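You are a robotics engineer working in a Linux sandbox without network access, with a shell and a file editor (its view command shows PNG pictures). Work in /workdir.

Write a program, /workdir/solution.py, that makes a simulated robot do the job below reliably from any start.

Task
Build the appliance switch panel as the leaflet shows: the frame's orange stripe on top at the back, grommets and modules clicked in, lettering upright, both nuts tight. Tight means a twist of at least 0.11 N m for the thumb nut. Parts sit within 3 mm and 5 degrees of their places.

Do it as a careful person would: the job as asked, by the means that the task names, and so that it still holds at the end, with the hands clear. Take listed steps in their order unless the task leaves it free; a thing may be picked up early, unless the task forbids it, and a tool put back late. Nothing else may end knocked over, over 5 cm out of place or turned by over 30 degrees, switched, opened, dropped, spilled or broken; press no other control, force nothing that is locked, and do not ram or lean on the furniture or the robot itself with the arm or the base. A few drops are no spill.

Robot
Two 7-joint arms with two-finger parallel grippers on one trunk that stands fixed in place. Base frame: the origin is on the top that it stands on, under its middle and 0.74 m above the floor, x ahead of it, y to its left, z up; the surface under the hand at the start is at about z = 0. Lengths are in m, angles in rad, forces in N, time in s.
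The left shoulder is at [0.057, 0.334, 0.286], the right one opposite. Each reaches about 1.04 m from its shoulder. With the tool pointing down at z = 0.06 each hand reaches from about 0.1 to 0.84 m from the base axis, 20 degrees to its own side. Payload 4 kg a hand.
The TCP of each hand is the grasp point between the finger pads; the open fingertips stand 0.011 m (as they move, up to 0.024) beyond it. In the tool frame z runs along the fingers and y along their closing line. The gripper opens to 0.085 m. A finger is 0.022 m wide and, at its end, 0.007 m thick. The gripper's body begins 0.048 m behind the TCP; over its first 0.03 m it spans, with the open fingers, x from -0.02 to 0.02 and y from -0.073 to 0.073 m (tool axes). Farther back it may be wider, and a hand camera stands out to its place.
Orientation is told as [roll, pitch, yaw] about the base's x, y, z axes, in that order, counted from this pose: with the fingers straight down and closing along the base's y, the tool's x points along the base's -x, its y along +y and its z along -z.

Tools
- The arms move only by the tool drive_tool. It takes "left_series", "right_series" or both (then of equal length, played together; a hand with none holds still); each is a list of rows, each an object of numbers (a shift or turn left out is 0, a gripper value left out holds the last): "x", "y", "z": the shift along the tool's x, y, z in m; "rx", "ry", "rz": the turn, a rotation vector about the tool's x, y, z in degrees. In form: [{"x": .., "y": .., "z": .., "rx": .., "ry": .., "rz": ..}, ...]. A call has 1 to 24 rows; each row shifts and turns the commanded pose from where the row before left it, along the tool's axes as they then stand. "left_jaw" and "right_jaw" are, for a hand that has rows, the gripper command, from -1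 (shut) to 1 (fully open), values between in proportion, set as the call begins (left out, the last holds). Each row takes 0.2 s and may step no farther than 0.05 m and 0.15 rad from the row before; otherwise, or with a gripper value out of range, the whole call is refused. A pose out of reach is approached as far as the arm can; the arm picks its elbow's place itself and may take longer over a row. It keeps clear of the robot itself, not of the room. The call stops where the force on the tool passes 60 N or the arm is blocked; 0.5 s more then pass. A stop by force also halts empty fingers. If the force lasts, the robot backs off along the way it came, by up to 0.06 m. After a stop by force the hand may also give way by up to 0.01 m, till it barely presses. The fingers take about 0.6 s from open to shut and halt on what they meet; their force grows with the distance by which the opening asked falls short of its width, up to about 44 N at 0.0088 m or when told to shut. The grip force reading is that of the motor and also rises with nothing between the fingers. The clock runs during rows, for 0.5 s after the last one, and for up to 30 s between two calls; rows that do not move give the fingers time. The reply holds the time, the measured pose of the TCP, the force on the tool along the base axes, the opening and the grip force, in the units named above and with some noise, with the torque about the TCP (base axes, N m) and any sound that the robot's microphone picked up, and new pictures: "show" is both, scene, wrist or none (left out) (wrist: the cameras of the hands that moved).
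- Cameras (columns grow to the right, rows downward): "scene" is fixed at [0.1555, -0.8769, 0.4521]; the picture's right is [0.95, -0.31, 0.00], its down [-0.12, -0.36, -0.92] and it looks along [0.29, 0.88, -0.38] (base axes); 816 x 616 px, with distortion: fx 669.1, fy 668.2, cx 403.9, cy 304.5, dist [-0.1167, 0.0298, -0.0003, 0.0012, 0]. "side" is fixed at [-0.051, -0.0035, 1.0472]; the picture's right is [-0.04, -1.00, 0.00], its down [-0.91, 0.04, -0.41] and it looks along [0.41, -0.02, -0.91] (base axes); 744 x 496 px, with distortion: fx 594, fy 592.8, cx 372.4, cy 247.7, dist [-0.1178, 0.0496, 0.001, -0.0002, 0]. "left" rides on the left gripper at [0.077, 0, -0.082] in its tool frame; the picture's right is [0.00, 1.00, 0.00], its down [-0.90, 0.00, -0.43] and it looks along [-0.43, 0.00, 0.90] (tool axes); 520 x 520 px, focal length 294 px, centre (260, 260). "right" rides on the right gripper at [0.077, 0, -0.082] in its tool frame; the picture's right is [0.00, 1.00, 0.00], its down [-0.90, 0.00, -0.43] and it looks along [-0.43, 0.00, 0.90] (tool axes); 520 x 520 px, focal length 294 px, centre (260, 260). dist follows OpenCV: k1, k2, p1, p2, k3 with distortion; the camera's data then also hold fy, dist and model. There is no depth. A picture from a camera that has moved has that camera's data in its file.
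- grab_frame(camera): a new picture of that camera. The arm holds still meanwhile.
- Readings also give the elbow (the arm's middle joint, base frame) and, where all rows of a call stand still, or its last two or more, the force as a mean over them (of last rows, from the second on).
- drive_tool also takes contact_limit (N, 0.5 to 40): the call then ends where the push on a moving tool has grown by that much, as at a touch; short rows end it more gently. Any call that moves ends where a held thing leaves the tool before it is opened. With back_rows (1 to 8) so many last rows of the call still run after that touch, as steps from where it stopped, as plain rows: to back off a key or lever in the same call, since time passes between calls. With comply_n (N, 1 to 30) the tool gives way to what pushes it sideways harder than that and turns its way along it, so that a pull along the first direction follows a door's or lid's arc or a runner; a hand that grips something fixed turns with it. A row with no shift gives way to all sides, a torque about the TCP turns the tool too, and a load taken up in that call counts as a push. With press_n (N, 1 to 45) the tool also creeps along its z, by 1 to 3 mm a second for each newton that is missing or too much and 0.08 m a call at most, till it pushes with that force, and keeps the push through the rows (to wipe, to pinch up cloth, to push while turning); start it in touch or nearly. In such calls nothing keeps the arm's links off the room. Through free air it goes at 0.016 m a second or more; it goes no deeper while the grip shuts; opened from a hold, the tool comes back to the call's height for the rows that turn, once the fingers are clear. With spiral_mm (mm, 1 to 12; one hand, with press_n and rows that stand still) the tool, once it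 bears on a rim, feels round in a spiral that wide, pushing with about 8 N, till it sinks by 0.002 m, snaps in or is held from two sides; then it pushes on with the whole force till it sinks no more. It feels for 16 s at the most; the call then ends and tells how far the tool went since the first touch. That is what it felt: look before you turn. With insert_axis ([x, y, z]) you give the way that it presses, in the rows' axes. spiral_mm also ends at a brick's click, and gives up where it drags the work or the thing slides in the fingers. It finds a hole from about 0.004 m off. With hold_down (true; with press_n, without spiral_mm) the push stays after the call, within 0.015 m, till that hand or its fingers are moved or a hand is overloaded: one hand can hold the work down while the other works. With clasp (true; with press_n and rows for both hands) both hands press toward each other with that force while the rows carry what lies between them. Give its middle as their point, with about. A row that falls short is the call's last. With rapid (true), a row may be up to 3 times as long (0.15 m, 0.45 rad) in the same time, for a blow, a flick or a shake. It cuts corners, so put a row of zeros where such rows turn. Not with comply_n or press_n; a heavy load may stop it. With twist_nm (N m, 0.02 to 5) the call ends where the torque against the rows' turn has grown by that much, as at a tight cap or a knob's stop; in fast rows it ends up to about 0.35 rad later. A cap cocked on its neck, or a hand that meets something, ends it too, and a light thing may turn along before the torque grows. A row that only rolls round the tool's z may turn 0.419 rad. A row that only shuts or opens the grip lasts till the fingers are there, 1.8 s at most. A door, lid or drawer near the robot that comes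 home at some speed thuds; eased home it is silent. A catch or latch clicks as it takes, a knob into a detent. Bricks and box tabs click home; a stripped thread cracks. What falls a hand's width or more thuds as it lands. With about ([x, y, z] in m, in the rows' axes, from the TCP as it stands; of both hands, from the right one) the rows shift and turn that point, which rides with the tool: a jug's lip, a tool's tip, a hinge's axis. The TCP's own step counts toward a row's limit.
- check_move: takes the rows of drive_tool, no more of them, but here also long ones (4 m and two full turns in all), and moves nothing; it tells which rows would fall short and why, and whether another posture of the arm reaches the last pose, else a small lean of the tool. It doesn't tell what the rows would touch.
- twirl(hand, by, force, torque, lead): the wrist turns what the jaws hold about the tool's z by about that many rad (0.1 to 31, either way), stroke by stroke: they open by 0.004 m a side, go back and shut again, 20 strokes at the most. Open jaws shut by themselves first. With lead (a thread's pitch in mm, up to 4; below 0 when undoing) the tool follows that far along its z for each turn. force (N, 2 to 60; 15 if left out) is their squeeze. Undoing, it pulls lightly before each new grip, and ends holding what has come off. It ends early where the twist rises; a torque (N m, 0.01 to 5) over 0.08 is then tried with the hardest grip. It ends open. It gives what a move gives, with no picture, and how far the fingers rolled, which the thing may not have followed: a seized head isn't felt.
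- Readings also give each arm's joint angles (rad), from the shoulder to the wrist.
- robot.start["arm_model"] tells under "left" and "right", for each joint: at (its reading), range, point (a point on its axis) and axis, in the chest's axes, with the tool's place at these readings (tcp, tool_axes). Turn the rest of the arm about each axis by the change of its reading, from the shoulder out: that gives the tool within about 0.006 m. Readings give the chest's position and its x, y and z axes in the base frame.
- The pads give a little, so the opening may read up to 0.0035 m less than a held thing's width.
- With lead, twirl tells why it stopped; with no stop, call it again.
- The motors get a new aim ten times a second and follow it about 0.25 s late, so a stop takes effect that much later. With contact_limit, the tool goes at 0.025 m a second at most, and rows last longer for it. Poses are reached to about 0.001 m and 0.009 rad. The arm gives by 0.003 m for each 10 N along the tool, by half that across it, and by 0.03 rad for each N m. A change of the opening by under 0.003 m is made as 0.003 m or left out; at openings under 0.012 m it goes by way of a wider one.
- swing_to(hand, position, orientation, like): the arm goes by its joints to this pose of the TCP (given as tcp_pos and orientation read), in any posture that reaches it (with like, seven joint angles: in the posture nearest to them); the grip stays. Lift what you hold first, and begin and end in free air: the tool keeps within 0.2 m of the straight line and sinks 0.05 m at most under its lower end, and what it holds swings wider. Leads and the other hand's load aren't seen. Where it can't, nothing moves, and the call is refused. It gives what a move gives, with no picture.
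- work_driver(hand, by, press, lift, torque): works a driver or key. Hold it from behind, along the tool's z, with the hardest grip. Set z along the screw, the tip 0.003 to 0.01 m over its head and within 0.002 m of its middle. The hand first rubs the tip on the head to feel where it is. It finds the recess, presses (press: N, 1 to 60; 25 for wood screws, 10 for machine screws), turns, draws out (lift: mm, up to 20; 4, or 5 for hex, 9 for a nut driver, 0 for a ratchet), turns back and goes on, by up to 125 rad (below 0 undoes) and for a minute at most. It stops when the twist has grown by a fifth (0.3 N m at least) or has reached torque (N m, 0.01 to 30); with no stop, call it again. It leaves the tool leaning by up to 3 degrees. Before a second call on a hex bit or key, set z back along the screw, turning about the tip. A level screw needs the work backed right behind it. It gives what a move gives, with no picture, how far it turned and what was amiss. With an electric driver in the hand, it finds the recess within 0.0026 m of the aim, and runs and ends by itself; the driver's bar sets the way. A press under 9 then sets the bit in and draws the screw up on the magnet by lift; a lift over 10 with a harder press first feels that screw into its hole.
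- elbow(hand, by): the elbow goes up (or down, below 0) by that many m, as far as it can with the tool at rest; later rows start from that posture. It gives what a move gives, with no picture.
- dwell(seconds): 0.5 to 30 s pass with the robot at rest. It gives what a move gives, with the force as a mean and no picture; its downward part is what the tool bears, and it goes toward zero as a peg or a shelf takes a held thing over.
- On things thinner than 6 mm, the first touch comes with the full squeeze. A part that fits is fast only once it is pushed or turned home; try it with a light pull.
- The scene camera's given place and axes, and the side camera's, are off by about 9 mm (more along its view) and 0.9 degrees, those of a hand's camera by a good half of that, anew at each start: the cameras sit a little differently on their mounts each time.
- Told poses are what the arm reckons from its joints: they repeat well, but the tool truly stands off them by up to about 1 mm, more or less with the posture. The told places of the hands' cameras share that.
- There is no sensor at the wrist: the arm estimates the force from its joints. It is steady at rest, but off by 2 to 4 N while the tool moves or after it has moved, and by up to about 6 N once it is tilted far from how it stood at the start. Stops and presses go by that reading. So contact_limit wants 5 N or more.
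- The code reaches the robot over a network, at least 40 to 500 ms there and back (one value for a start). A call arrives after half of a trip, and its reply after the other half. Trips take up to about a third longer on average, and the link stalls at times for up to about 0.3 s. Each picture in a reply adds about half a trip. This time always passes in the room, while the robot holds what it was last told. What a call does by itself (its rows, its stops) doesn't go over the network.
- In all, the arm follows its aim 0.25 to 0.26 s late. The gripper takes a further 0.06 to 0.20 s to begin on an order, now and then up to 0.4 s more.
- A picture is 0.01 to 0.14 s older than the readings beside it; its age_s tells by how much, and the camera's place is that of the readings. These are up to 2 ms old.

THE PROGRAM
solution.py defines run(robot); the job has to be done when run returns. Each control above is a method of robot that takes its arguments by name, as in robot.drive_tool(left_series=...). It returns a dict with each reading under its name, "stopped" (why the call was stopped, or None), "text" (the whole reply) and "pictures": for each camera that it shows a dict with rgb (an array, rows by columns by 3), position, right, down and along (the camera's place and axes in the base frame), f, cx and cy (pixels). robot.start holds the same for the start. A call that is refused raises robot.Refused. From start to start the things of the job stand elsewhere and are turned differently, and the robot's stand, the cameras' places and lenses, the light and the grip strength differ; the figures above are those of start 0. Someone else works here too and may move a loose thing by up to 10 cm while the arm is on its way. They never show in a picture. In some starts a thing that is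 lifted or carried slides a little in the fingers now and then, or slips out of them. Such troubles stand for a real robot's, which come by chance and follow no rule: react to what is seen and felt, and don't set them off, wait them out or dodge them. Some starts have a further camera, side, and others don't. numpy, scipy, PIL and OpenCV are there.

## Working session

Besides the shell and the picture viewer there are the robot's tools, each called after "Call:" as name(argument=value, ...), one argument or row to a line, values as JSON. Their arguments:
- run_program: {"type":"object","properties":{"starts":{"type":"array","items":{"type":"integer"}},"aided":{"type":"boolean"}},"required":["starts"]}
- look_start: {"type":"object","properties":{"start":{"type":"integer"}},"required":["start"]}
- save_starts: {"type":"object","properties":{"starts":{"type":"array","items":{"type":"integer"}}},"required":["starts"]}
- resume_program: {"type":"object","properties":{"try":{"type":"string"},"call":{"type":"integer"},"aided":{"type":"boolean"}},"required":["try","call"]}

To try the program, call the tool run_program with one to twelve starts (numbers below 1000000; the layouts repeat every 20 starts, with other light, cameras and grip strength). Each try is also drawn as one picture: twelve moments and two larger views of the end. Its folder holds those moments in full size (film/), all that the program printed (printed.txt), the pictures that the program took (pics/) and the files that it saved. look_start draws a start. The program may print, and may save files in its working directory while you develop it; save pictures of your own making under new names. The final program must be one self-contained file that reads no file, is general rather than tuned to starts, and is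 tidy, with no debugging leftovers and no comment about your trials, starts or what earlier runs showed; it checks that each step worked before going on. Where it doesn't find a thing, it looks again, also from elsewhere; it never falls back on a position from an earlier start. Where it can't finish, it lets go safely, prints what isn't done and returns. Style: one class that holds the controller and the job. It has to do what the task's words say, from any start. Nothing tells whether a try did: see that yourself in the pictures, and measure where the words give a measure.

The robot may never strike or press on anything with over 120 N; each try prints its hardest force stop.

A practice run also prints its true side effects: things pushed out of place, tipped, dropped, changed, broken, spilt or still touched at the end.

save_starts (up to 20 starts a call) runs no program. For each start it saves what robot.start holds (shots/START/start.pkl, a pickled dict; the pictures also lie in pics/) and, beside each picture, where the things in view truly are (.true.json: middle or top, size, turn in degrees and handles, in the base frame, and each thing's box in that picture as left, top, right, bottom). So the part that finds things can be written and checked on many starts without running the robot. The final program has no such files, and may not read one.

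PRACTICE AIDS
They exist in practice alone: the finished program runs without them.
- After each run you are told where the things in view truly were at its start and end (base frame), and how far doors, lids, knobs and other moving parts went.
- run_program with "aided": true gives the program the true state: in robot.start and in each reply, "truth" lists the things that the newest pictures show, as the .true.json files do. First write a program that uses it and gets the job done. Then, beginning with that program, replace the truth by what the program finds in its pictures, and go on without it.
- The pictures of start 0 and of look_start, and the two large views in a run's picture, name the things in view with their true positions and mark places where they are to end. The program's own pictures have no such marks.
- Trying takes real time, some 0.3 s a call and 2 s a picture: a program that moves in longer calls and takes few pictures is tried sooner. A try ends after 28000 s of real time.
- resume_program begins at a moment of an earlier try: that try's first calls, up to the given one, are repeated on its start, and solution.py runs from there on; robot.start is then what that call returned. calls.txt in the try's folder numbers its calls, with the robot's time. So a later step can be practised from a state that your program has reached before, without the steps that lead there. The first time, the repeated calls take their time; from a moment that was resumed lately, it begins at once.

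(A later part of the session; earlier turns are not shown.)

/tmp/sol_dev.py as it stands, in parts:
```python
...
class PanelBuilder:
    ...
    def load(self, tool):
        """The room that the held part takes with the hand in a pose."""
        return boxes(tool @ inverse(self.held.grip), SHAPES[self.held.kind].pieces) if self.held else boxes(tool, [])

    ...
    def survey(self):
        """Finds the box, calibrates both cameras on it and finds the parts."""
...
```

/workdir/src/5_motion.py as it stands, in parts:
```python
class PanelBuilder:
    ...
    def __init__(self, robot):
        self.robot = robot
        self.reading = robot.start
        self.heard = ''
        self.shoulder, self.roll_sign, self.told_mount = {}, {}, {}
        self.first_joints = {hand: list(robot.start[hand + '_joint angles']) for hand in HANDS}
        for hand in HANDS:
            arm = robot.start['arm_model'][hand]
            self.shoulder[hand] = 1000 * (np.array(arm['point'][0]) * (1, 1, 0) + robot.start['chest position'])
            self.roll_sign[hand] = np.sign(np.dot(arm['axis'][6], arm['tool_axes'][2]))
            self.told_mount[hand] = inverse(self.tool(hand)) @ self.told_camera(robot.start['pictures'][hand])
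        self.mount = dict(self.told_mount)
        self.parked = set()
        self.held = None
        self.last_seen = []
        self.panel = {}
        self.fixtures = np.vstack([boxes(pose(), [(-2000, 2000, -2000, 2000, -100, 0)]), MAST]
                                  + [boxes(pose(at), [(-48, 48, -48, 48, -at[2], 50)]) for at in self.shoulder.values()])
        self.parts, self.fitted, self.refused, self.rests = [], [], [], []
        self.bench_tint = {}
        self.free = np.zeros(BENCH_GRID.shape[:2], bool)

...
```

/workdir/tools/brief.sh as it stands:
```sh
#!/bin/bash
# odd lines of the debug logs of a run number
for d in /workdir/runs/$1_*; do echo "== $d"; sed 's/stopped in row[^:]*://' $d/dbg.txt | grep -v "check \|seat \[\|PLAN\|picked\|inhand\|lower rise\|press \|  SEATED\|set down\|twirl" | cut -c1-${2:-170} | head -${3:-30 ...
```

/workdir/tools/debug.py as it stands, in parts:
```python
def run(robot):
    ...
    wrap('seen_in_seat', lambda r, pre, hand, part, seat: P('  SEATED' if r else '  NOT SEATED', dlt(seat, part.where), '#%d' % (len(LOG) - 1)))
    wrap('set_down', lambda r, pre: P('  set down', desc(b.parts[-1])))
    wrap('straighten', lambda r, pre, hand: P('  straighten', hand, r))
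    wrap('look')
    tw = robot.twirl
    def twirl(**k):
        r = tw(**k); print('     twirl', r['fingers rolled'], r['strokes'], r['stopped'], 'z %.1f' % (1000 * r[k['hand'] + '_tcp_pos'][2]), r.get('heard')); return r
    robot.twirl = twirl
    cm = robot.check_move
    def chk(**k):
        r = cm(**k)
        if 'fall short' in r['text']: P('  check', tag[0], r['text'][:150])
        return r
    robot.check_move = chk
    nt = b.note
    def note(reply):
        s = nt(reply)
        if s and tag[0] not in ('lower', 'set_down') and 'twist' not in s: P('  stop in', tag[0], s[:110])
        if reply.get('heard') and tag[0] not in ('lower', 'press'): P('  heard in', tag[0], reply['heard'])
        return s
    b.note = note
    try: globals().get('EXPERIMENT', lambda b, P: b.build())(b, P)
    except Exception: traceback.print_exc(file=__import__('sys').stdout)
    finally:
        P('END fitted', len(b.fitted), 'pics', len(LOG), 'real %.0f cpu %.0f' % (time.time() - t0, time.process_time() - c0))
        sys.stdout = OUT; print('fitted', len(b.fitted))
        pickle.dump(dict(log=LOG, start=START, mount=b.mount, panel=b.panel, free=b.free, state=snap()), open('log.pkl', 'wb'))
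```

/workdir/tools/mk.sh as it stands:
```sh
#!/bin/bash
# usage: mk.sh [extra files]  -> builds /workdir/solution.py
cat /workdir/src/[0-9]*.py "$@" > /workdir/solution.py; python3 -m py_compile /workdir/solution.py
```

Call:
run_program(
  starts=[9,14,11,2,3,4],
)

```text
start 9: the program ran to its end; ended at 1013 s after 613 calls; force stops 1, the hardest at 130 N; side effects: none; picture: runs/014_start9/film.png
truly, at the start (base frame, m): grid frame middle [0.446, -0.294, 0.018], turned -51.0 degrees; brown fuse carrier middle [0.339, 0.104, 0.016], turned -170.0 degrees; red fuse carrier middle [-0.075, 0.093, 0.016], turned -101.0 degrees; brown fuse carrier middle [0.214, 0.035, 0.016], turned 3.0 degrees; red fuse carrier middle [0.208, 0.315, 0.016], turned -23.0 degrees; brass cover plate middle [0.562, -0.138, 0.017], turned -45.0 degrees; cable grommet middle [0.375, -0.188, 0.009], turned 167.0 degrees; cable grommet middle [0.324, -0.225, 0.009], turned -57.0 degrees; blue rocker module middle [0.265, 0.238, 0.012], turned -147.0 degrees; fuse module middle [0.102, 0.041, 0.012], turned -57.0 degrees; yellow rocker module middle [0.012, 0.195, 0.02], turned -37.0 degrees; fuse module middle [0.13, 0.114, 0.018], turned -44.0 degrees; green rocker module middle [0.283, 0.137, 0.012], turned -104.0 degrees; fuse module middle [0.097, 0.165, 0.012], turned 126.0 degrees; black rocker module middle [0.149, 0.199, 0.02], turned -35.0 degrees; fuse module middle [0.033, 0.111, 0.012], turned 95.0 degrees
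truly, at the end (base frame, m): grid frame middle [0.286, -0.054, 0.062], turned -45.0 degrees; brown fuse carrier middle [0.237, -0.049, 0.076], turned 135.0 degrees; red fuse carrier middle [0.042, 0.47, 0.017], turned -155.0 degrees; brown fuse carrier middle [0.214, 0.035, 0.016], turned 3.0 degrees; red fuse carrier middle [0.206, 0.085, 0.006], turned 143.0 degrees; brass cover plate middle [0.562, -0.138, 0.017], turned -45.0 degrees; cable grommet middle [0.268, -0.035, 0.024], turned 121.0 degrees; cable grommet middle [0.305, -0.071, 0.024], turned -96.0 degrees; blue rocker module middle [0.28, -0.004, 0.064], turned -45.0 degrees; fuse module middle [0.292, -0.103, 0.062], turned -45.0 degrees; yellow rocker module middle [0.299, -0.023, 0.064], turned -44.0 degrees; fuse module middle [0.237, -0.048, 0.062], turned -45.0 degrees; green rocker module middle [0.317, -0.041, 0.064], turned -44.0 degrees; fuse module middle [0.255, -0.067, 0.062], turned 135.0 degrees; black rocker module middle [0.336, -0.059, 0.064], turned -45.0 degrees; fuse module middle [0.274, -0.085, 0.062], turned -44.0 degrees
fitted 12

start 14: the program ran to its end; ended at 1531 s after 631 calls; force stops 0; side effects: none; picture: runs/014_start14/film.png
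truly, at the start (base frame, m): grid frame middle [0.247, -0.309, 0.014], turned -92.0 degrees; brown fuse carrier middle [0.545, -0.008, 0.016], turned -154.0 degrees; red fuse carrier middle [0.396, 0.241, 0.016], turned 168.0 degrees; brown fuse carrier middle [0.656, 0.237, 0.016], turned -168.0 degrees; red fuse carrier middle [0.621, 0.287, 0.016], turned 101.0 degrees; brass cover plate middle [0.496, -0.303, 0.017], turned -92.0 degrees; cable grommet middle [0.216, -0.099, 0.009], turned 129.0 degrees; cable grommet middle [0.502, -0.125, 0.009], turned -180.0 degrees; blue rocker module middle [0.513, 0.153, 0.012], turned 98.0 degrees; fuse module middle [0.326, 0.124, 0.018], turned -81.0 degrees; yellow rocker module middle [0.393, 0.407, 0.012], turned 179.0 degrees; fuse module middle [0.422, 0.171, 0.018], turned -80.0 degrees; green rocker module middle [0.448, 0.108, 0.012], turned -22.0 degrees; fuse module middle [0.258, 0.256, 0.018], turned -63.0 degrees; black rocker module middle [0.489, 0.224, 0.02], turned -117.0 degrees; fuse module middle [0.434, 0.308, 0.012], turned -162.0 degrees
truly, at the end (base frame, m): grid frame middle [0.365, -0.039, 0.062], turned -90.0 degrees; brown fuse carrier middle [0.334, 0.0, 0.076], turned 89.0 degrees; red fuse carrier middle [0.334, -0.026, 0.076], turned 90.0 degrees; brown fuse carrier middle [0.334, -0.052, 0.076], turned 90.0 degrees; red fuse carrier middle [0.334, -0.078, 0.076], turned -90.0 degrees; brass cover plate middle [0.365, -0.039, 0.067], turned -90.0 degrees; cable grommet middle [0.365, -0.066, 0.024], turned 37.0 degrees; cable grommet middle [0.365, -0.014, 0.024], turned -165.0 degrees; blue rocker module middle [0.397, -0.001, 0.064], turned -90.0 degrees; fuse module middle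 [0.335, -0.026, 0.062], turned -90.0 degrees; yellow rocker module middle [0.397, -0.027, 0.064], turned -90.0 degrees; fuse module middle [0.335, 0.0, 0.062], turned -90.0 degrees; green rocker module middle [0.396, -0.053, 0.064], turned -90.0 degrees; fuse module middle [0.334, -0.052, 0.062], turned -90.0 degrees; black rocker module middle [0.396, -0.079, 0.064], turned -90.0 degrees; fuse module middle [0.334, -0.078, 0.062], turned 90.0 degrees
fitted 18

start 11: the program ran to its end; ended at 1509 s after 692 calls; force stops 0; side effects: none; picture: runs/014_start11/film.png
truly, at the start (base frame, m): grid frame middle [0.245, -0.155, 0.018], turned -101.0 degrees; brown fuse carrier middle [0.306, 0.557, 0.016], turned -74.0 degrees; red fuse carrier middle [0.498, 0.323, 0.016], turned -179.0 degrees; brown fuse carrier middle [0.176, 0.053, 0.016], turned 90.0 degrees; red fuse carrier middle [0.385, 0.226, 0.016], turned 156.0 degrees; brass cover plate middle [0.434, -0.143, 0.017], turned -85.0 degrees; cable grommet middle [0.18, -0.019, 0.009], turned -84.0 degrees; cable grommet middle [0.452, 0.09, 0.009], turned 69.0 degrees; blue rocker module middle [0.419, 0.336, 0.02], turned -111.0 degrees; fuse module middle [0.275, 0.239, 0.018], turned -92.0 degrees; yellow rocker module middle [0.456, 0.487, 0.012], turned 81.0 degrees; fuse module middle [0.228, 0.319, 0.012], turned -175.0 degrees; green rocker module middle [0.471, 0.268, 0.012], turned -94.0 degrees; fuse module middle [0.349, 0.361, 0.012], turned -110.0 degrees; black rocker module middle [0.413, 0.409, 0.012], turned -173.0 degrees; fuse module middle [0.211, 0.421, 0.012], turned -163.0 degrees
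truly, at the end (base frame, m): grid frame middle [0.316, 0.11, 0.062], turned -90.0 degrees; brown fuse carrier middle [0.285, 0.149, 0.076], turned 88.0 degrees; red fuse carrier middle [0.285, 0.122, 0.076], turned 90.0 degrees; brown fuse carrier middle [0.285, 0.096, 0.076], turned 90.0 degrees; red fuse carrier middle [0.284, 0.071, 0.076], turned 90.0 degrees; brass cover plate middle [0.316, 0.11, 0.067], turned -90.0 degrees; cable grommet middle [0.315, 0.136, 0.024], turned -175.0 degrees; cable grommet middle [0.315, 0.084, 0.024], turned -26.0 degrees; blue rocker module middle [0.347, 0.149, 0.064], turned -91.0 degrees; fuse module middle [0.285, 0.149, 0.062], turned -90.0 degrees; yellow rocker module middle [0.347, 0.123, 0.064], turned -90.0 degrees; fuse module middle [0.285, 0.071, 0.062], turned 90.0 degrees; green rocker module middle [0.347, 0.097, 0.064], turned -91.0 degrees; fuse module middle [0.285, 0.123, 0.062], turned 90.0 degrees; black rocker module middle [0.347, 0.071, 0.064], turned -90.0 degrees; fuse module middle [0.285, 0.097, 0.062], turned 90.0 degrees
fitted 18

start 2: the program ran to its end; ended at 810 s after 475 calls; force stops 0; side effects: grid module1 is still touched; picture: runs/014_start2/film.png
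truly, at the start (base frame, m): grid frame middle [0.225, -0.238, 0.018], turned -85.0 degrees; brown fuse carrier middle [0.376, 0.099, 0.016], turned 35.0 degrees; red fuse carrier middle [0.189, 0.51, 0.016], turned -94.0 degrees; brown fuse carrier middle [0.139, 0.288, 0.016], turned 55.0 degrees; red fuse carrier middle [0.465, 0.23, 0.016], turned -32.0 degrees; brass cover plate middle [0.401, -0.193, 0.017], turned -93.0 degrees; cable grommet middle [0.168, -0.099, 0.009], turned 15.0 degrees; cable grommet middle [0.245, -0.13, 0.009], turned 24.0 degrees; blue rocker module middle [0.442, 0.143, 0.012], turned 87.0 degrees; fuse module middle [0.327, 0.195, 0.012], turned 19.0 degrees; yellow rocker module middle [0.448, 0.426, 0.012], turned 67.0 degrees; fuse module middle [0.247, 0.283, 0.012], turned 10.0 degrees; green rocker module middle [0.401, 0.209, 0.012], turned 9.0 degrees; fuse module middle [0.324, 0.317, 0.012], turned 147.0 degrees; black rocker module middle [0.412, 0.315, 0.012], turned 17.0 degrees; fuse module middle [0.349, 0.413, 0.012], turned 53.0 degrees
truly, at the end (base frame, m): grid frame middle [0.264, 0.06, 0.062], turned -90.0 degrees; brown fuse carrier middle [0.376, 0.099, 0.016], turned 35.0 degrees; red fuse carrier middle [0.189, 0.51, 0.016], turned -94.0 degrees; brown fuse carrier middle [0.139, 0.288, 0.016], turned 55.0 degrees; red fuse carrier middle [0.465, 0.23, 0.016], turned -32.0 degrees; brass cover plate middle [0.401, -0.193, 0.017], turned -93.0 degrees; cable grommet middle [0.265, 0.034, 0.024], turned -75.0 degrees; cable grommet middle [0.265, 0.086, 0.024], turned -121.0 degrees; blue rocker module middle [0.296, 0.099, 0.064], turned -90.0 degrees; fuse module middle [0.235, 0.58, 0.285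], turned -179.0 degrees; yellow rocker module middle [0.295, 0.073, 0.064], turned -91.0 degrees; fuse module middle [0.233, 0.048, 0.062], turned -90.0 degrees; green rocker module middle [0.295, 0.047, 0.064], turned -90.0 degrees; fuse module middle [0.233, 0.074, 0.062], turned 90.0 degrees; black rocker module middle [0.295, 0.021, 0.064], turned -90.0 degrees; fuse module middle [0.234, 0.1, 0.062], turned 90.0 degrees
fitted 10

start 3: the program ran to its end; ended at 1545 s after 692 calls; force stops 0; side effects: none; picture: runs/014_start3/film.png
truly, at the start (base frame, m): grid frame middle [0.226, -0.289, 0.018], turned -89.0 degrees; brown fuse carrier middle [0.488, 0.343, 0.016], turned -74.0 degrees; red fuse carrier middle [0.197, 0.405, 0.016], turned 9.0 degrees; brown fuse carrier middle [0.531, 0.234, 0.016], turned -56.0 degrees; red fuse carrier middle [0.449, 0.059, 0.016], turned 19.0 degrees; brass cover plate middle [0.455, -0.246, 0.017], turned -91.0 degrees; cable grommet middle [0.208, -0.162, 0.009], turned -146.0 degrees; cable grommet middle [0.314, -0.146, 0.009], turned -59.0 degrees; blue rocker module middle [0.441, 0.215, 0.012], turned 18.0 degrees; fuse module middle [0.255, 0.184, 0.012], turned 138.0 degrees; yellow rocker module middle [0.374, 0.405, 0.012], turned 166.0 degrees; fuse module middle [0.233, 0.254, 0.012], turned 9.0 degrees; green rocker module middle [0.428, 0.145, 0.02], turned -82.0 degrees; fuse module middle [0.326, 0.222, 0.012], turned 133.0 degrees; black rocker module middle [0.428, 0.319, 0.02], turned -125.0 degrees; fuse module middle [0.357, 0.322, 0.012], turned -51.0 degrees
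truly, at the end (base frame, m): grid frame middle [0.315, 0.011, 0.062], turned -90.0 degrees; brown fuse carrier middle [0.284, -0.002, 0.076], turned 89.0 degrees; red fuse carrier middle [0.284, -0.028, 0.076], turned -91.0 degrees; brown fuse carrier middle [0.284, 0.05, 0.076], turned -91.0 degrees; red fuse carrier middle [0.284, 0.024, 0.076], turned -91.0 degrees; brass cover plate middle [0.315, 0.011, 0.067], turned -90.0 degrees; cable grommet middle [0.315, -0.016, 0.024], turned 123.0 degrees; cable grommet middle [0.315, 0.036, 0.024], turned 30.0 degrees; blue rocker module middle [0.347, 0.05, 0.064], turned -91.0 degrees; fuse module middle [0.284, 0.024, 0.062], turned 89.0 degrees; yellow rocker module middle [0.346, 0.024, 0.064], turned -91.0 degrees; fuse module middle [0.284, -0.002, 0.062], turned -91.0 degrees; green rocker module middle [0.346, -0.002, 0.064], turned -91.0 degrees; fuse module middle [0.285, 0.05, 0.062], turned 90.0 degrees; black rocker module middle [0.346, -0.028, 0.064], turned -90.0 degrees; fuse module middle [0.284, -0.028, 0.062], turned -90.0 degrees
fitted 18

start 4: the program ran to its end; ended at 678 s after 438 calls; force stops 0; side effects: grid switch3 is still touched; picture: runs/014_start4/film.png
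truly, at the start (base frame, m): grid frame middle [0.287, -0.204, 0.018], turned -92.0 degrees; brown fuse carrier middle [0.218, -0.043, 0.016], turned -138.0 degrees; red fuse carrier middle [0.477, 0.311, 0.016], turned -117.0 degrees; brown fuse carrier middle [0.215, 0.212, 0.016], turned 106.0 degrees; red fuse carrier middle [0.26, 0.186, 0.016], turned -176.0 degrees; brass cover plate middle [0.492, -0.192, 0.017], turned -89.0 degrees; cable grommet middle [0.167, 0.007, 0.009], turned 87.0 degrees; cable grommet middle [0.521, -0.049, 0.009], turned -178.0 degrees; blue rocker module middle [0.507, 0.253, 0.02], turned -68.0 degrees; fuse module middle [0.399, 0.221, 0.018], turned -88.0 degrees; yellow rocker module middle [0.43, 0.461, 0.012], turned -93.0 degrees; fuse module middle [0.369, 0.278, 0.018], turned -100.0 degrees; green rocker module middle [0.472, 0.185, 0.012], turned 23.0 degrees; fuse module middle [0.451, 0.37, 0.012], turned 87.0 degrees; black rocker module middle [0.545, 0.34, 0.02], turned -107.0 degrees; fuse module middle [0.351, 0.399, 0.012], turned -1.0 degrees
truly, at the end (base frame, m): grid frame middle [0.364, 0.061, 0.062], turned -90.0 degrees; brown fuse carrier middle [0.218, -0.043, 0.016], turned -138.0 degrees; red fuse carrier middle [0.477, 0.311, 0.016], turned -117.0 degrees; brown fuse carrier middle [0.215, 0.212, 0.016], turned 106.0 degrees; red fuse carrier middle [0.26, 0.186, 0.016], turned -176.0 degrees; brass cover plate middle [0.492, -0.192, 0.017], turned -89.0 degrees; cable grommet middle [0.365, 0.034, 0.024], turned -177.0 degrees; cable grommet middle [0.365, 0.086, 0.024], turned -87.0 degrees; blue rocker module middle [0.395, 0.1, 0.064], turned -90.0 degrees; fuse module middle [0.399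, 0.221, 0.018], turned -88.0 degrees; yellow rocker module middle [0.395, 0.074, 0.064], turned -90.0 degrees; fuse module middle [0.369, 0.278, 0.018], turned -100.0 degrees; green rocker module middle [0.231, 0.581, 0.283], turned 3.0 degrees; fuse module middle [0.451, 0.37, 0.012], turned 87.0 degrees; black rocker module middle [0.545, 0.34, 0.02], turned -107.0 degrees; fuse module middle [0.351, 0.399, 0.012], turned -1.0 degrees
fitted 5
```

```bash
cd /workdir; tools/brief.sh 014
```

```text
== /workdir/runs/014_start11
 123 SURVEY 16 pics, panel [314.7 110.1   0.1] [315.1 110.9  -0.7] missing {} real 358
the fingers did not close on the grommet as they should; trying again
the grommet was not where it had been seen; trying again
The panel is built.
1508 END fitted 18 pics 92 real 1920 cpu 132
== /workdir/runs/014_start14
 152 SURVEY 17 pics, panel [364.6 -40.   -0.2] [364.4 -40.1   0.1] missing {} real 392
the fingers did not close on the grommet as they should; trying again
the grommet was not where it had been seen; trying again
The panel is built.
1530 END fitted 18 pics 87 real 1891 cpu 137
== /workdir/runs/014_start2
 124   straighten left True
 138 SURVEY 17 pics, panel [264.2  60.   -0.2] [264.7  59.8  -0.2] missing {} real 317
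 285   straighten left True
 775   stop in pick  the force on the tool changed by as much as was asked; the commanded pose now li
the fingers met something on the way to the fuse module; trying again
 784   stop in pick  the force on the tool changed by as much as was asked; the commanded pose now li
the fingers met something on the way to the fuse module; trying again
Stopped, since no place was found to set the fuse module down. Not fitted: fuse module, brown carrier, red carrier, brown carrier, red carrier, cover, nut, nut
 810 END fitted 10 pics 67 real 1038 cpu 116
== /workdir/runs/014_start3
 143 SURVEY 17 pics, panel [315.    9.7  -0.3] [314.5  10.1  -0. ] missing {} real 370
 330   straighten left True
the fingers did not close on the blue rocker as they should; trying again
the blue rocker was not where it had been seen; trying again
The panel is built.
1544 END fitted 18 pics 93 real 1923 cpu 138
== /workdir/runs/014_start4
 139 SURVEY 18 pics, panel [364.9  59.3  -0.7] [366.1  59.8   0.4] missing {} real 383
the fingers did not close on the grommet as they should; trying again
the grommet was not where it had been seen; trying again
Stopped, since the green rocker could not be fitted. Not fitted: green rocker, black rocker, fuse module, fuse module, fuse module, fuse module, brown carrier, red carrie
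 678 END fitted 5 pics 64 real 910 cpu 146
== /workdir/runs/014_start9
 111   straighten left True
 121   stop in look  the arm was blocked (upper arm on something outside); the commanded pose is now 
 135   straighten right True
 154 SURVEY 18 pics, panel [285.5 -53.   -0.6] [286.6 -53.7  -0.4] missing {} real 398
 293   stop in pick  the arm was blocked (upper arm on something outside); the commanded pose is now 
the left hand found no way to the blue rocker; trying again
 451   stop in   the held thing left the tool; the commanded pose is now the measured one
 451   heard in  thud
the green rocker slipped out of the fingers; trying again
 492   straighten right True
 622   stop in straighten stopped (left hand): the force on the tool passed its limit at 130 N (the readings are from after the stop); t
 622   straighten left True
the left hand found no way to the fuse module; trying again
 948   straighten right True
the right hand found no way to the red carrier; trying again
 966   stop in   the held thing left the tool; the commanded pose is now the measured one
 966   heard in  thud
the red carrier slipped out of the fingers; trying again
 996   straighten left False
 997   straighten left False
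the red carrier cannot be fitted in this grip; trying again
 998   straighten left False
1000   straighten left False
1001   straighten left False
1002   straighten left False
1004   straighten left False
Stopped, since no place was found to set the red carrier down. Not fitted: red carrier, brown carrier, red carrier, cover, nut, nut
1013   stop in   the held thing left the tool; the commanded pose is now the measured one
1013   heard in  thud
1013 END fitted 12 pics 80 real 1332 cpu 151
```

```bash
cd /workdir; sed 's/stopped in row[^:]*://' runs/014_start9/dbg.txt | grep -v "seat \[\|inhand\|lower rise\|press \|  SEATED" | cut -c1-200
```

```text
  60   check look left hand would fall short: row 5 (row 5: joint 1, 7 at its end (1 is at the shoulder); short by 0.014 m and 0.105 rad; another posture of the arm rea
 111   straighten left True
 121   stop in look  the arm was blocked (upper arm on something outside); the commanded pose is now 
 135   straighten right True
 154 SURVEY 18 pics, panel [285.5 -53.   -0.6] [286.6 -53.7  -0.4] missing {} real 398
 154 PLAN grommet grommet@[ 377 -188]^1.0 right direct cost 0.0 lean 0
 170   picked gap 25.5 moved 2.0 #18
 190 PLAN grommet grommet@[ 324 -225]^1.0 right direct cost 0.6 lean 1
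 201   picked gap 25.5 moved 1.1 #21
 221 PLAN frame frame@[ 446 -295]^1.0 right direct cost 0.0 lean 3
 235   picked gap 55.3 moved 1.8 #24
 253 PLAN blue rocker blue rocker@[248 228]^0.1 right STAGE cost 16.4 lean 0
 269   picked gap 42.0 moved 1.6 #27
 281   set down blue rocker@[205 182]^0.1
 281 PLAN blue rocker blue rocker@[205 182]^0.1 left STAGE cost 10.2 lean 40
 293   stop in pick  the arm was blocked (upper arm on something outside); the commanded pose is now 
the left hand found no way to the blue rocker; trying again
 293 PLAN blue rocker blue rocker@[205 182]^0.1 left STAGE cost 11.9 lean 30
 308   picked gap 42.0 moved 0.7 #29
 322   set down blue rocker@[ 185 -190]^1.0
 322 PLAN blue rocker blue rocker@[ 185 -190]^1.0 left direct cost 0.0 lean 0
 344   picked gap 33.9 moved 0.8 #31
 365 PLAN yellow rocker yellow rocker@[  9 194]^1.0 right direct cost 0.7 lean 1
 385   picked gap 33.9 moved 3.8 #34
 405 PLAN green rocker green rocker@[279 118]^0.1 right STAGE cost 11.8 lean 30
 418   picked gap 42.0 moved 0.4 #37
 434   set down green rocker@[220 195]^1.0
 434 PLAN green rocker green rocker@[220 195]^1.0 right direct cost 0.0 lean 0
 448   picked gap 33.9 moved 0.6 #39
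 451   stop in   the held thing left the tool; the commanded pose is now the measured one
 451   heard in  thud
the green rocker slipped out of the fingers; trying again
 460 PLAN green rocker green rocker@[240 218]^0.1 right STAGE cost 10.2 lean 40
 484   picked gap 42.0 moved 2.3 #41
 484   check set_down right hand would fall short: row 10, 11, 12 (row 10: joint 5, 7 at its end (1 is at the shoulder); short by 0.001 m and 0.279 rad; another posture of 
 492   straighten right True
 504   set down green rocker@[220 160]^1.0
 504 PLAN green rocker green rocker@[220 160]^1.0 right direct cost 0.0 lean 0
 516   picked gap 33.9 moved 0.3 #43
 534 PLAN black rocker black rocker@[150 198]^1.0 right direct cost 0.1 lean 0
 547   picked gap 33.9 moved 0.3 #46
 575 PLAN fuse module fuse module@[132 112]^1.0 right direct cost 0.0 lean 1
 592   picked gap 33.9 moved 1.1 #50
 611 PLAN fuse module fuse module@[ 86 179]^0.1 left STAGE cost 10.4 lean 30
 622   stop in straighten stopped (left hand): the force on the tool passed its limit at 130 N (the readings are from after the stop); t
 622   straighten left True
the left hand found no way to the fuse module; trying again
 626 PLAN fuse module fuse module@[ 86 179]^0.1 left STAGE cost 9.9 lean 40
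 644   picked gap 42.0 moved 1.0 #53
 659   set down fuse module@[ 115 -120]^1.0
 659 PLAN fuse module fuse module@[ 115 -120]^1.0 left direct cost 0.0 lean 0
 676   picked gap 33.9 moved 1.3 #55
 697 PLAN fuse module fuse module@[ 32 128]^0.1 right STAGE cost 16.9 lean 0
 719   picked gap 42.0 moved 0.1 #59
 730   set down fuse module@[182 107]^0.1
 730 PLAN fuse module fuse module@[182 107]^0.1 left STAGE cost 12.4 lean 20
 747   picked gap 42.0 moved 1.5 #61
 761   set down fuse module@[  45 -120]^1.0
 761 PLAN fuse module fuse module@[  45 -120]^1.0 left direct cost 0.0 lean 0
 775   picked gap 33.9 moved 0.3 #63
 793 PLAN fuse module fuse module@[112  26]^0.1 left STAGE cost 19.2 lean 40
 804   picked gap 42.0 moved 1.4 #66
 815   set down fuse module@[ 128 -131]^0.1
 815 PLAN fuse module fuse module@[ 128 -131]^0.1 left STAGE cost 16.3 lean 0
 830   picked gap 42.0 moved 2.4 #68
 840   set down fuse module@[ 163 -166]^0.1
 840 PLAN fuse module fuse module@[ 163 -166]^0.1 left STAGE cost 9.4 lean 20
 856   picked gap 42.0 moved 0.3 #70
 869   set down fuse module@[  45 -120]^1.0
 869 PLAN fuse module fuse module@[  45 -120]^1.0 left direct cost 0.0 lean 0
 882   picked gap 33.9 moved 0.5 #72
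 901 PLAN brown carrier brown carrier@[341 104]^1.0 left direct cost 0.0 lean 1
 920   picked gap 24.1 moved 2.1 #75
 938 PLAN red carrier red carrier@[-75  91]^1.0 right direct cost 0.7 lean 1
 948   straighten right True
the right hand found no way to the red carrier; trying again
 948 PLAN red carrier red carrier@[207 316]^1.0 right direct cost 1.5 lean 1
 963   picked gap 24.1 moved 2.0 #78
 966   stop in   the held thing left the tool; the commanded pose is now the measured one
 966   heard in  thud
the red carrier slipped out of the fingers; trying again
 966 PLAN red carrier red carrier@[-75  91]^1.0 left direct cost 1.5 lean 1
 993   picked gap 24.1 moved 2.1 #79
 996   straighten left False
 997   straighten left False
the red carrier cannot be fitted in this grip; trying again
 998   straighten left False
1000   straighten left False
1001   straighten left False
1002   straighten left False
1004   straighten left False
Stopped, since no place was found to set the red carrier down. Not fitted: red carrier, brown carrier, red carrier, cover, nut, nut
1013   stop in   the held thing left the tool; the commanded pose is now the measured one
1013   heard in  thud
1013 END fitted 12 pics 80 real 1332 cpu 151
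```

View /workdir/runs/014_start9/film.png

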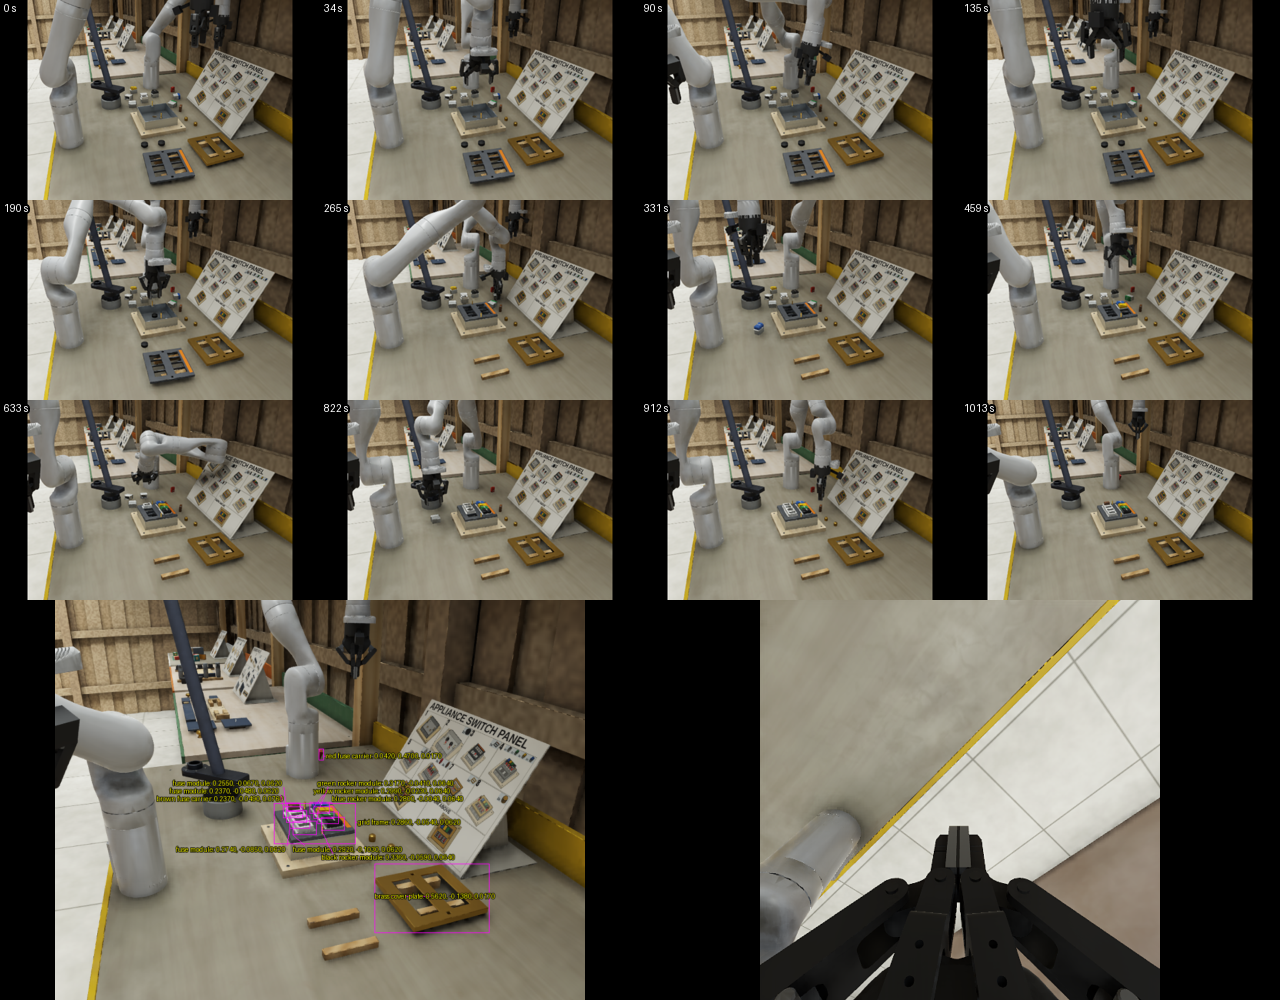

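```bash
cd /workdir; for s in 2 4; do sed 's/stopped in row[^:]*://' runs/014_start$s/dbg.txt | grep -v "seat \[\|lower rise\|press \|  SEATED" | cut -c1-160 | tail -$((s==2?22:26)); done; python3 - <<'E'
import pickle,numpy as np,json
np.set_printoptions(precision=4,suppress=True,linewidth=200)
s=pickle.load(open('shots/9/start.pkl','rb'))
for h in ('left','right'):
    for k,v in s['arm_model'][h].items(): print(h,k,np.array(v).round(4).tolist())
for i in range(20):
    t=json.load(open(f'shots/{i}/pics/000_scene.true.json'))['things']; s=pickle.load(open(f'shots/{i}/start.pkl','rb'))
    print(i,[(x['name'][:5],x['centre'][:2],x['yaw']) for x in t if 'cover' in x['name']],s['left_joint angles'][0],s['right_joint angles'][0])
E
```

```text
 655 PLAN fuse module fuse module@[264 287]^0.1 left STAGE cost 16.9 lean 20
 670   picked gap 42.0 moved 1.0 #56
 674   inhand [-0.1  0.1  0.1] [-0.2 -0.2  0.2] e0.58 #57
 681   set down fuse module@[377 271]^0.1
 681 PLAN fuse module fuse module@[377 271]^0.1 right STAGE cost 10.1 lean 30
 708   picked gap 42.0 moved 1.3 #58
 718   inhand [0.  0.1 0.2] [-0.   0.4 -0.3] e0.78 #59
 725   set down fuse module@[255 265]^1.0
 725 PLAN fuse module fuse module@[255 265]^1.0 right direct cost 0.1 lean 0
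 738   picked gap 34.0 moved 1.1 #60
 743   inhand [-0.4  0.1  0. ] [-0.1  0.4 -0.1] e0.80 #61
 758 PLAN fuse module fuse module@[342 201]^0.1 left STAGE cost 43.1 lean 40
 775   stop in pick  the force on the tool changed by as much as was asked; the commanded pose now li
the fingers met something on the way to the fuse module; trying again
 776 PLAN fuse module fuse module@[343 200]^0.1 left STAGE cost 47.5 lean 0
 784   stop in pick  the force on the tool changed by as much as was asked; the commanded pose now li
the fingers met something on the way to the fuse module; trying again
 785 PLAN fuse module fuse module@[343 201]^0.1 left STAGE cost 46.3 lean 30
 803   picked gap 42.0 moved 1.5 #65
 806   inhand [-6.2 -0.1  4.2] [-0.4 22.3  0.8] e0.68 #66
Stopped, since no place was found to set the fuse module down. Not fitted: fuse module, brown carrier, red carrier, brown carrier, red carrier, cover, nut, nut
 810 END fitted 10 pics 67 real 1038 cpu 116
 540   inhand [-0.1  0.3 -0.5] [ 0.3 -0.1 -0.1] e0.71 #52
 548   set down green rocker@[554 167]^0.1
 548 PLAN green rocker green rocker@[554 167]^0.1 left STAGE cost 16.3 lean 0
 561   picked gap 42.0 moved 1.0 #53
 564   inhand [-0.8  0.1 -0.7] [-0.   0.9  0.1] e0.64 #54
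 571   set down green rocker@[554 167]^0.1
 571 PLAN green rocker green rocker@[554 167]^0.1 left STAGE cost 16.3 lean 0
 582   picked gap 42.0 moved 0.5 #55
 585   inhand [-0.3  0.2 -0.8] [ 0.2  0.1 -0. ] e0.67 #56
 593   set down green rocker@[554 167]^0.1
 593 PLAN green rocker green rocker@[554 167]^0.1 left STAGE cost 16.3 lean 0
 603   picked gap 42.0 moved 0.5 #57
 606   inhand [-14.7  -0.1  -0.3] [-0.4 11.6  0.5] e0.74 #58
 614   set down green rocker@[554 167]^0.1
 614 PLAN green rocker green rocker@[554 167]^0.1 left STAGE cost 16.3 lean 0
 627   picked gap 42.0 moved 1.3 #59
 630   inhand [-0.6  0.1 -0.1] [ 0.1  0.3 -0. ] e0.72 #60
 638   set down green rocker@[554 167]^0.1
 638 PLAN green rocker green rocker@[554 167]^0.1 left STAGE cost 16.3 lean 0
 650   picked gap 42.0 moved 1.5 #61
 652   inhand [-0.5  0.1 -0.3] [ 0.   0.3 -0. ] e0.70 #62
 660   set down green rocker@[554 167]^0.1
 660 PLAN green rocker green rocker@[554 167]^0.1 left STAGE cost 16.3 lean 0
 673   picked gap 42.0 moved 0.1 #63
Stopped, since the green rocker could not be fitted. Not fitted: green rocker, black rocker, fuse module, fuse module, fuse module, fuse module, brown carrier, 
 678 END fitted 5 pics 64 real 910 cpu 146
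left at [-0.8337, 0.6283, -1.5038, 1.6238, 0.6299, 1.4884, 2.4283]
left range [[-3.0543, 3.0543], [-2.1991, 2.1991], [-3.0543, 3.0543], [0.0349, 2.5307], [-3.0543, 3.0543], [-2.042, 2.042], [-3.0543, 3.0543]]
left point [[0.06, 0.33, -0.1283], [0.056, 0.3336, 0.0], [0.1344, 0.4295, 0.1702], [0.2144, 0.5169, 0.3442], [0.3682, 0.3768, 0.3308], [0.4479, 0.3075, 0.3221], [0.4479, 0.3075, 0.1546]]
left axis [[0.0, 0.0, -1.0], [-0.7405, 0.6721, 0.0], [0.3951, 0.4353, 0.809], [0.4929, 0.6427, -0.5865], [0.7532, -0.6527, -0.0822], [0.6549, 0.7557, 0.0007], [0.0006, 0.0004, -1.0]]Traceback (most recent call last):
  File "<stdin>", line 5, in <module>
numpy._core._exceptions._UFuncOutputCastingError: Cannot cast ufunc 'multiply' output from dtype('float64') to dtype('bool') with casting rule 'same_kind'
```

```bash
cd /workdir; python3 - <<'E'
import pickle,numpy as np,json
s=pickle.load(open('shots/9/start.pkl','rb'))
for h in ('left','right'):
    for k,v in s['arm_model'][h].items():
        if h=='left' and k in('at','range','point','axis'): continue
        print(h,k,v)
print([k for k in s if k not in('arm_model','pictures')])
for i in range(20):
    t=json.load(open(f'shots/{i}/pics/000_scene.true.json'))['things']; s=pickle.load(open(f'shots/{i}/start.pkl','rb'))
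    print(i,[(x['centre'][:2],x['yaw']) for x in t if 'cover' in x['name']],s['left_joint angles'],end='; ' if i%2==0 else '\n')
p='tools/debug.py'; s=open(p).read()
s=s.replace("""    cm = robot.check_move
""","""    CALLS = []
    def logged(name):
        f = getattr(robot, name)
        def g(**k):
            r = f(**k); CALLS.append((name, tag[0], k, {a: v for a, v in r.items() if a not in ('pictures', 'text') or (a == 'text' and name == 'check_move')})); return r
        setattr(robot, name, g)
    for name in ('drive_tool', 'check_move', 'swing_to', 'elbow', 'twirl'): logged(name)
    cm = robot.check_move
""").replace("pickle.dump(dict(log=LOG,","pickle.dump(dict(log=LOG, calls=CALLS,")
open(p,'w').write(s)
E
cat > /tmp/exp.py <<'E'

def EXPERIMENT(b, P):
    b.survey()
E
tools/mk.sh tools/debug.py /tmp/exp.py
```

```text
left slides [False, False, False, False, False, False, False]
left tcp [0.448, 0.3075, 0.0126]
left tool_axes [[-1.0, 0.0008, -0.0006], [0.0008, 1.0, 0.0004], [0.0006, 0.0004, -1.0]]
right at [0.40055, 0.40247, -0.29409, 1.17042, 0.11449, 1.58476, 2.47156]
right range [[-3.05433, 3.05433], [-2.19911, 2.19911], [-3.05433, 3.05433], [0.03491, 2.53073], [-3.05433, 3.05433], [-2.04204, 2.04204], [-3.05433, 3.05433]]
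right point [[0.06, -0.33, -0.1283], [0.0621, -0.3349, 0.0], [0.1405, -0.3087, 0.1936], [0.2124, -0.2716, 0.3879], [0.3717, -0.1371, 0.3914], [0.4546, -0.0711, 0.3928], [0.4545, -0.0711, 0.2253]]
right axis [[0.0, 0.0, 1.0], [-0.39, 0.9208, 0.0], [-0.3608, -0.1528, -0.9201], [-0.6188, 0.7773, 0.1135], [-0.7832, -0.6216, -0.0133], [-0.6216, 0.7833, -0.0007], [0.0001, 0.0009, 1.0]]
right slides [False, False, False, False, False, False, False]
right tcp [0.4545, -0.0712, 0.0833]
right tool_axes [[-1.0, -0.0008, 0.0001], [-0.0008, 1.0, -0.0009], [-0.0001, -0.0009, -1.0]]
['stopped', 'text', 'time', 'left_tcp_pos', 'left_orientation', 'left_contact_force', 'left_wrist_torque', 'left_gripper_width', 'left_grip_force', 'left_joint angles', 'left_elbow', 'right_tcp_pos', 'right_orientation', 'right_contact_force', 'right_wrist_torque', 'right_gripper_width', 'right_grip_force', 'right_joint angles', 'right_elbow', 'chest position', 'chest axes']
0 [([0.5, -0.295], -90.0)] [-0.675, 0.367, -1.382, 1.524, 0.36, 1.545, 2.44]; 1 [([0.515, -0.2], -81.0)] [2.037, -0.538, 1.211, 1.696, 0.501, 1.641, 2.302]
2 [([0.401, -0.193], -93.0)] [-0.546, 0.281, -0.82, 1.494, 0.206, 1.456, 2.864]; 3 [([0.455, -0.246], -91.0)] [-0.059, 0.246, -0.593, 1.475, 0.138, 1.463, 2.606]
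4 [([0.492, -0.192], -89.0)] [-0.922, 0.548, -1.473, 1.641, 0.548, 1.459, 2.539]; 5 [([0.386, -0.232], -89.0)] [0.401, 0.188, -0.319, 1.442, 0.059, 1.522, 2.421]
6 [([0.498, -0.297], -88.0)] [2.189, -0.574, 1.295, 1.693, 0.548, 1.616, 2.227]; 7 [([0.437, -0.291], -90.0)] [-0.583, 0.382, -1.241, 1.686, 0.372, 1.342, 2.419]
8 [([0.491, -0.153], -85.0)] [0.037, 0.422, 0.714, 1.504, -0.283, 1.319, -2.438]; 9 [([0.562, -0.138], -45.0)] [-0.834, 0.628, -1.504, 1.623, 0.63, 1.489, 2.428]
10 [([0.518, -0.349], -85.0)] [0.154, 0.248, -0.36, 1.426, 0.087, 1.482, 2.628]; 11 [([0.434, -0.143], -85.0)] [0.412, 0.447, 1.101, 1.386, -0.396, 1.543, -2.484]
12 [([0.495, -0.199], -85.0)] [-0.84, 0.382, -1.276, 1.426, 0.363, 1.595, 2.737]; 13 [([0.451, -0.141], -88.0)] [0.232, 0.26, 0.702, 1.674, -0.173, 1.274, -2.637]
14 [([0.496, -0.303], -92.0)] [-0.293, 0.333, -0.569, 1.628, 0.187, 1.234, 2.827]; 15 [([0.447, -0.148], -90.0)] [1.845, -0.574, 1.314, 1.682, 0.552, 1.613, 2.594]
16 [([0.497, -0.147], -100.0)] [2.091, -0.764, 1.262, 1.674, 0.731, 1.705, 2.323]; 17 [([0.498, -0.24], -89.0)] [0.368, 0.553, 0.997, 1.365, -0.459, 1.464, -2.536]
18 [([0.49, -0.237], -95.0)] [-0.689, 0.386, -1.138, 1.445, 0.347, 1.527, 2.709]; 19 [([0.404, -0.249], -80.0)] [-0.661, 0.456, -1.497, 1.51, 0.456, 1.592, 2.325]
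```

Call:
run_program(
  starts=[9,6],
)

```text
start 9: the program ran to its end; ended at 155 s after 67 calls; force stops 0; side effects: none; picture: runs/015_start9/film.png
truly, at the start (base frame, m): grid frame middle [0.446, -0.294, 0.018], turned -51.0 degrees; brown fuse carrier middle [0.339, 0.104, 0.016], turned -170.0 degrees; red fuse carrier middle [-0.075, 0.093, 0.016], turned -101.0 degrees; brown fuse carrier middle [0.214, 0.035, 0.016], turned 3.0 degrees; red fuse carrier middle [0.208, 0.315, 0.016], turned -23.0 degrees; brass cover plate middle [0.562, -0.138, 0.017], turned -45.0 degrees; cable grommet middle [0.375, -0.188, 0.009], turned 167.0 degrees; cable grommet middle [0.324, -0.225, 0.009], turned -57.0 degrees; blue rocker module middle [0.265, 0.238, 0.012], turned -147.0 degrees; fuse module middle [0.102, 0.041, 0.012], turned -57.0 degrees; yellow rocker module middle [0.012, 0.195, 0.02], turned -37.0 degrees; fuse module middle [0.13, 0.114, 0.018], turned -44.0 degrees; green rocker module middle [0.283, 0.137, 0.012], turned -104.0 degrees; fuse module middle [0.097, 0.165, 0.012], turned 126.0 degrees; black rocker module middle [0.149, 0.199, 0.02], turned -35.0 degrees; fuse module middle [0.033, 0.111, 0.012], turned 95.0 degrees
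truly, at the end (base frame, m): grid frame middle [0.446, -0.294, 0.018], turned -51.0 degrees; brown fuse carrier middle [0.339, 0.104, 0.016], turned -170.0 degrees; red fuse carrier middle [-0.075, 0.093, 0.016], turned -101.0 degrees; brown fuse carrier middle [0.214, 0.035, 0.016], turned 3.0 degrees; red fuse carrier middle [0.208, 0.315, 0.016], turned -23.0 degrees; brass cover plate middle [0.562, -0.138, 0.017], turned -45.0 degrees; cable grommet middle [0.375, -0.188, 0.009], turned 167.0 degrees; cable grommet middle [0.324, -0.225, 0.009], turned -57.0 degrees; blue rocker module middle [0.265, 0.238, 0.012], turned -147.0 degrees; fuse module middle [0.102, 0.041, 0.012], turned -57.0 degrees; yellow rocker module middle [0.012, 0.195, 0.02], turned -37.0 degrees; fuse module middle [0.13, 0.114, 0.018], turned -44.0 degrees; green rocker module middle [0.283, 0.137, 0.012], turned -104.0 degrees; fuse module middle [0.097, 0.165, 0.012], turned 126.0 degrees; black rocker module middle [0.149, 0.199, 0.02], turned -35.0 degrees; fuse module middle [0.033, 0.111, 0.012], turned 95.0 degrees
fitted 0

start 6: the program ran to its end; ended at 128 s after 63 calls; force stops 0; side effects: none; picture: runs/015_start6/film.png
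truly, at the start (base frame, m): grid frame middle [0.312, -0.333, 0.018], turned -84.0 degrees; brown fuse carrier middle [0.439, 0.363, 0.016], turned 84.0 degrees; red fuse carrier middle [0.524, 0.233, 0.016], turned -65.0 degrees; brown fuse carrier middle [0.504, -0.144, 0.016], turned -37.0 degrees; red fuse carrier middle [0.21, 0.293, 0.016], turned -144.0 degrees; brass cover plate middle [0.498, -0.297, 0.017], turned -88.0 degrees; cable grommet middle [0.226, -0.186, 0.009], turned -58.0 degrees; cable grommet middle [0.376, -0.185, 0.009], turned -126.0 degrees; blue rocker module middle [0.525, 0.174, 0.012], turned -163.0 degrees; fuse module middle [0.283, 0.088, 0.012], turned 88.0 degrees; yellow rocker module middle [0.342, 0.282, 0.02], turned -95.0 degrees; fuse module middle [0.331, 0.151, 0.012], turned 169.0 degrees; green rocker module middle [0.426, 0.167, 0.012], turned -80.0 degrees; fuse module middle [0.347, 0.212, 0.018], turned -69.0 degrees; black rocker module middle [0.443, 0.256, 0.02], turned -85.0 degrees; fuse module middle [0.349, 0.364, 0.012], turned 11.0 degrees
truly, at the end (base frame, m): grid frame middle [0.312, -0.333, 0.018], turned -84.0 degrees; brown fuse carrier middle [0.439, 0.363, 0.016], turned 84.0 degrees; red fuse carrier middle [0.524, 0.233, 0.016], turned -65.0 degrees; brown fuse carrier middle [0.504, -0.144, 0.016], turned -37.0 degrees; red fuse carrier middle [0.21, 0.293, 0.016], turned -144.0 degrees; brass cover plate middle [0.498, -0.297, 0.017], turned -88.0 degrees; cable grommet middle [0.226, -0.186, 0.009], turned -58.0 degrees; cable grommet middle [0.376, -0.185, 0.009], turned -126.0 degrees; blue rocker module middle [0.525, 0.174, 0.012], turned -163.0 degrees; fuse module middle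 [0.283, 0.088, 0.012], turned 88.0 degrees; yellow rocker module middle [0.342, 0.282, 0.02], turned -95.0 degrees; fuse module middle [0.331, 0.151, 0.012], turned 169.0 degrees; green rocker module middle [0.426, 0.167, 0.012], turned -80.0 degrees; fuse module middle [0.347, 0.212, 0.018], turned -69.0 degrees; black rocker module middle [0.443, 0.256, 0.02], turned -85.0 degrees; fuse module middle [0.349, 0.364, 0.012], turned 11.0 degrees
fitted 0
```

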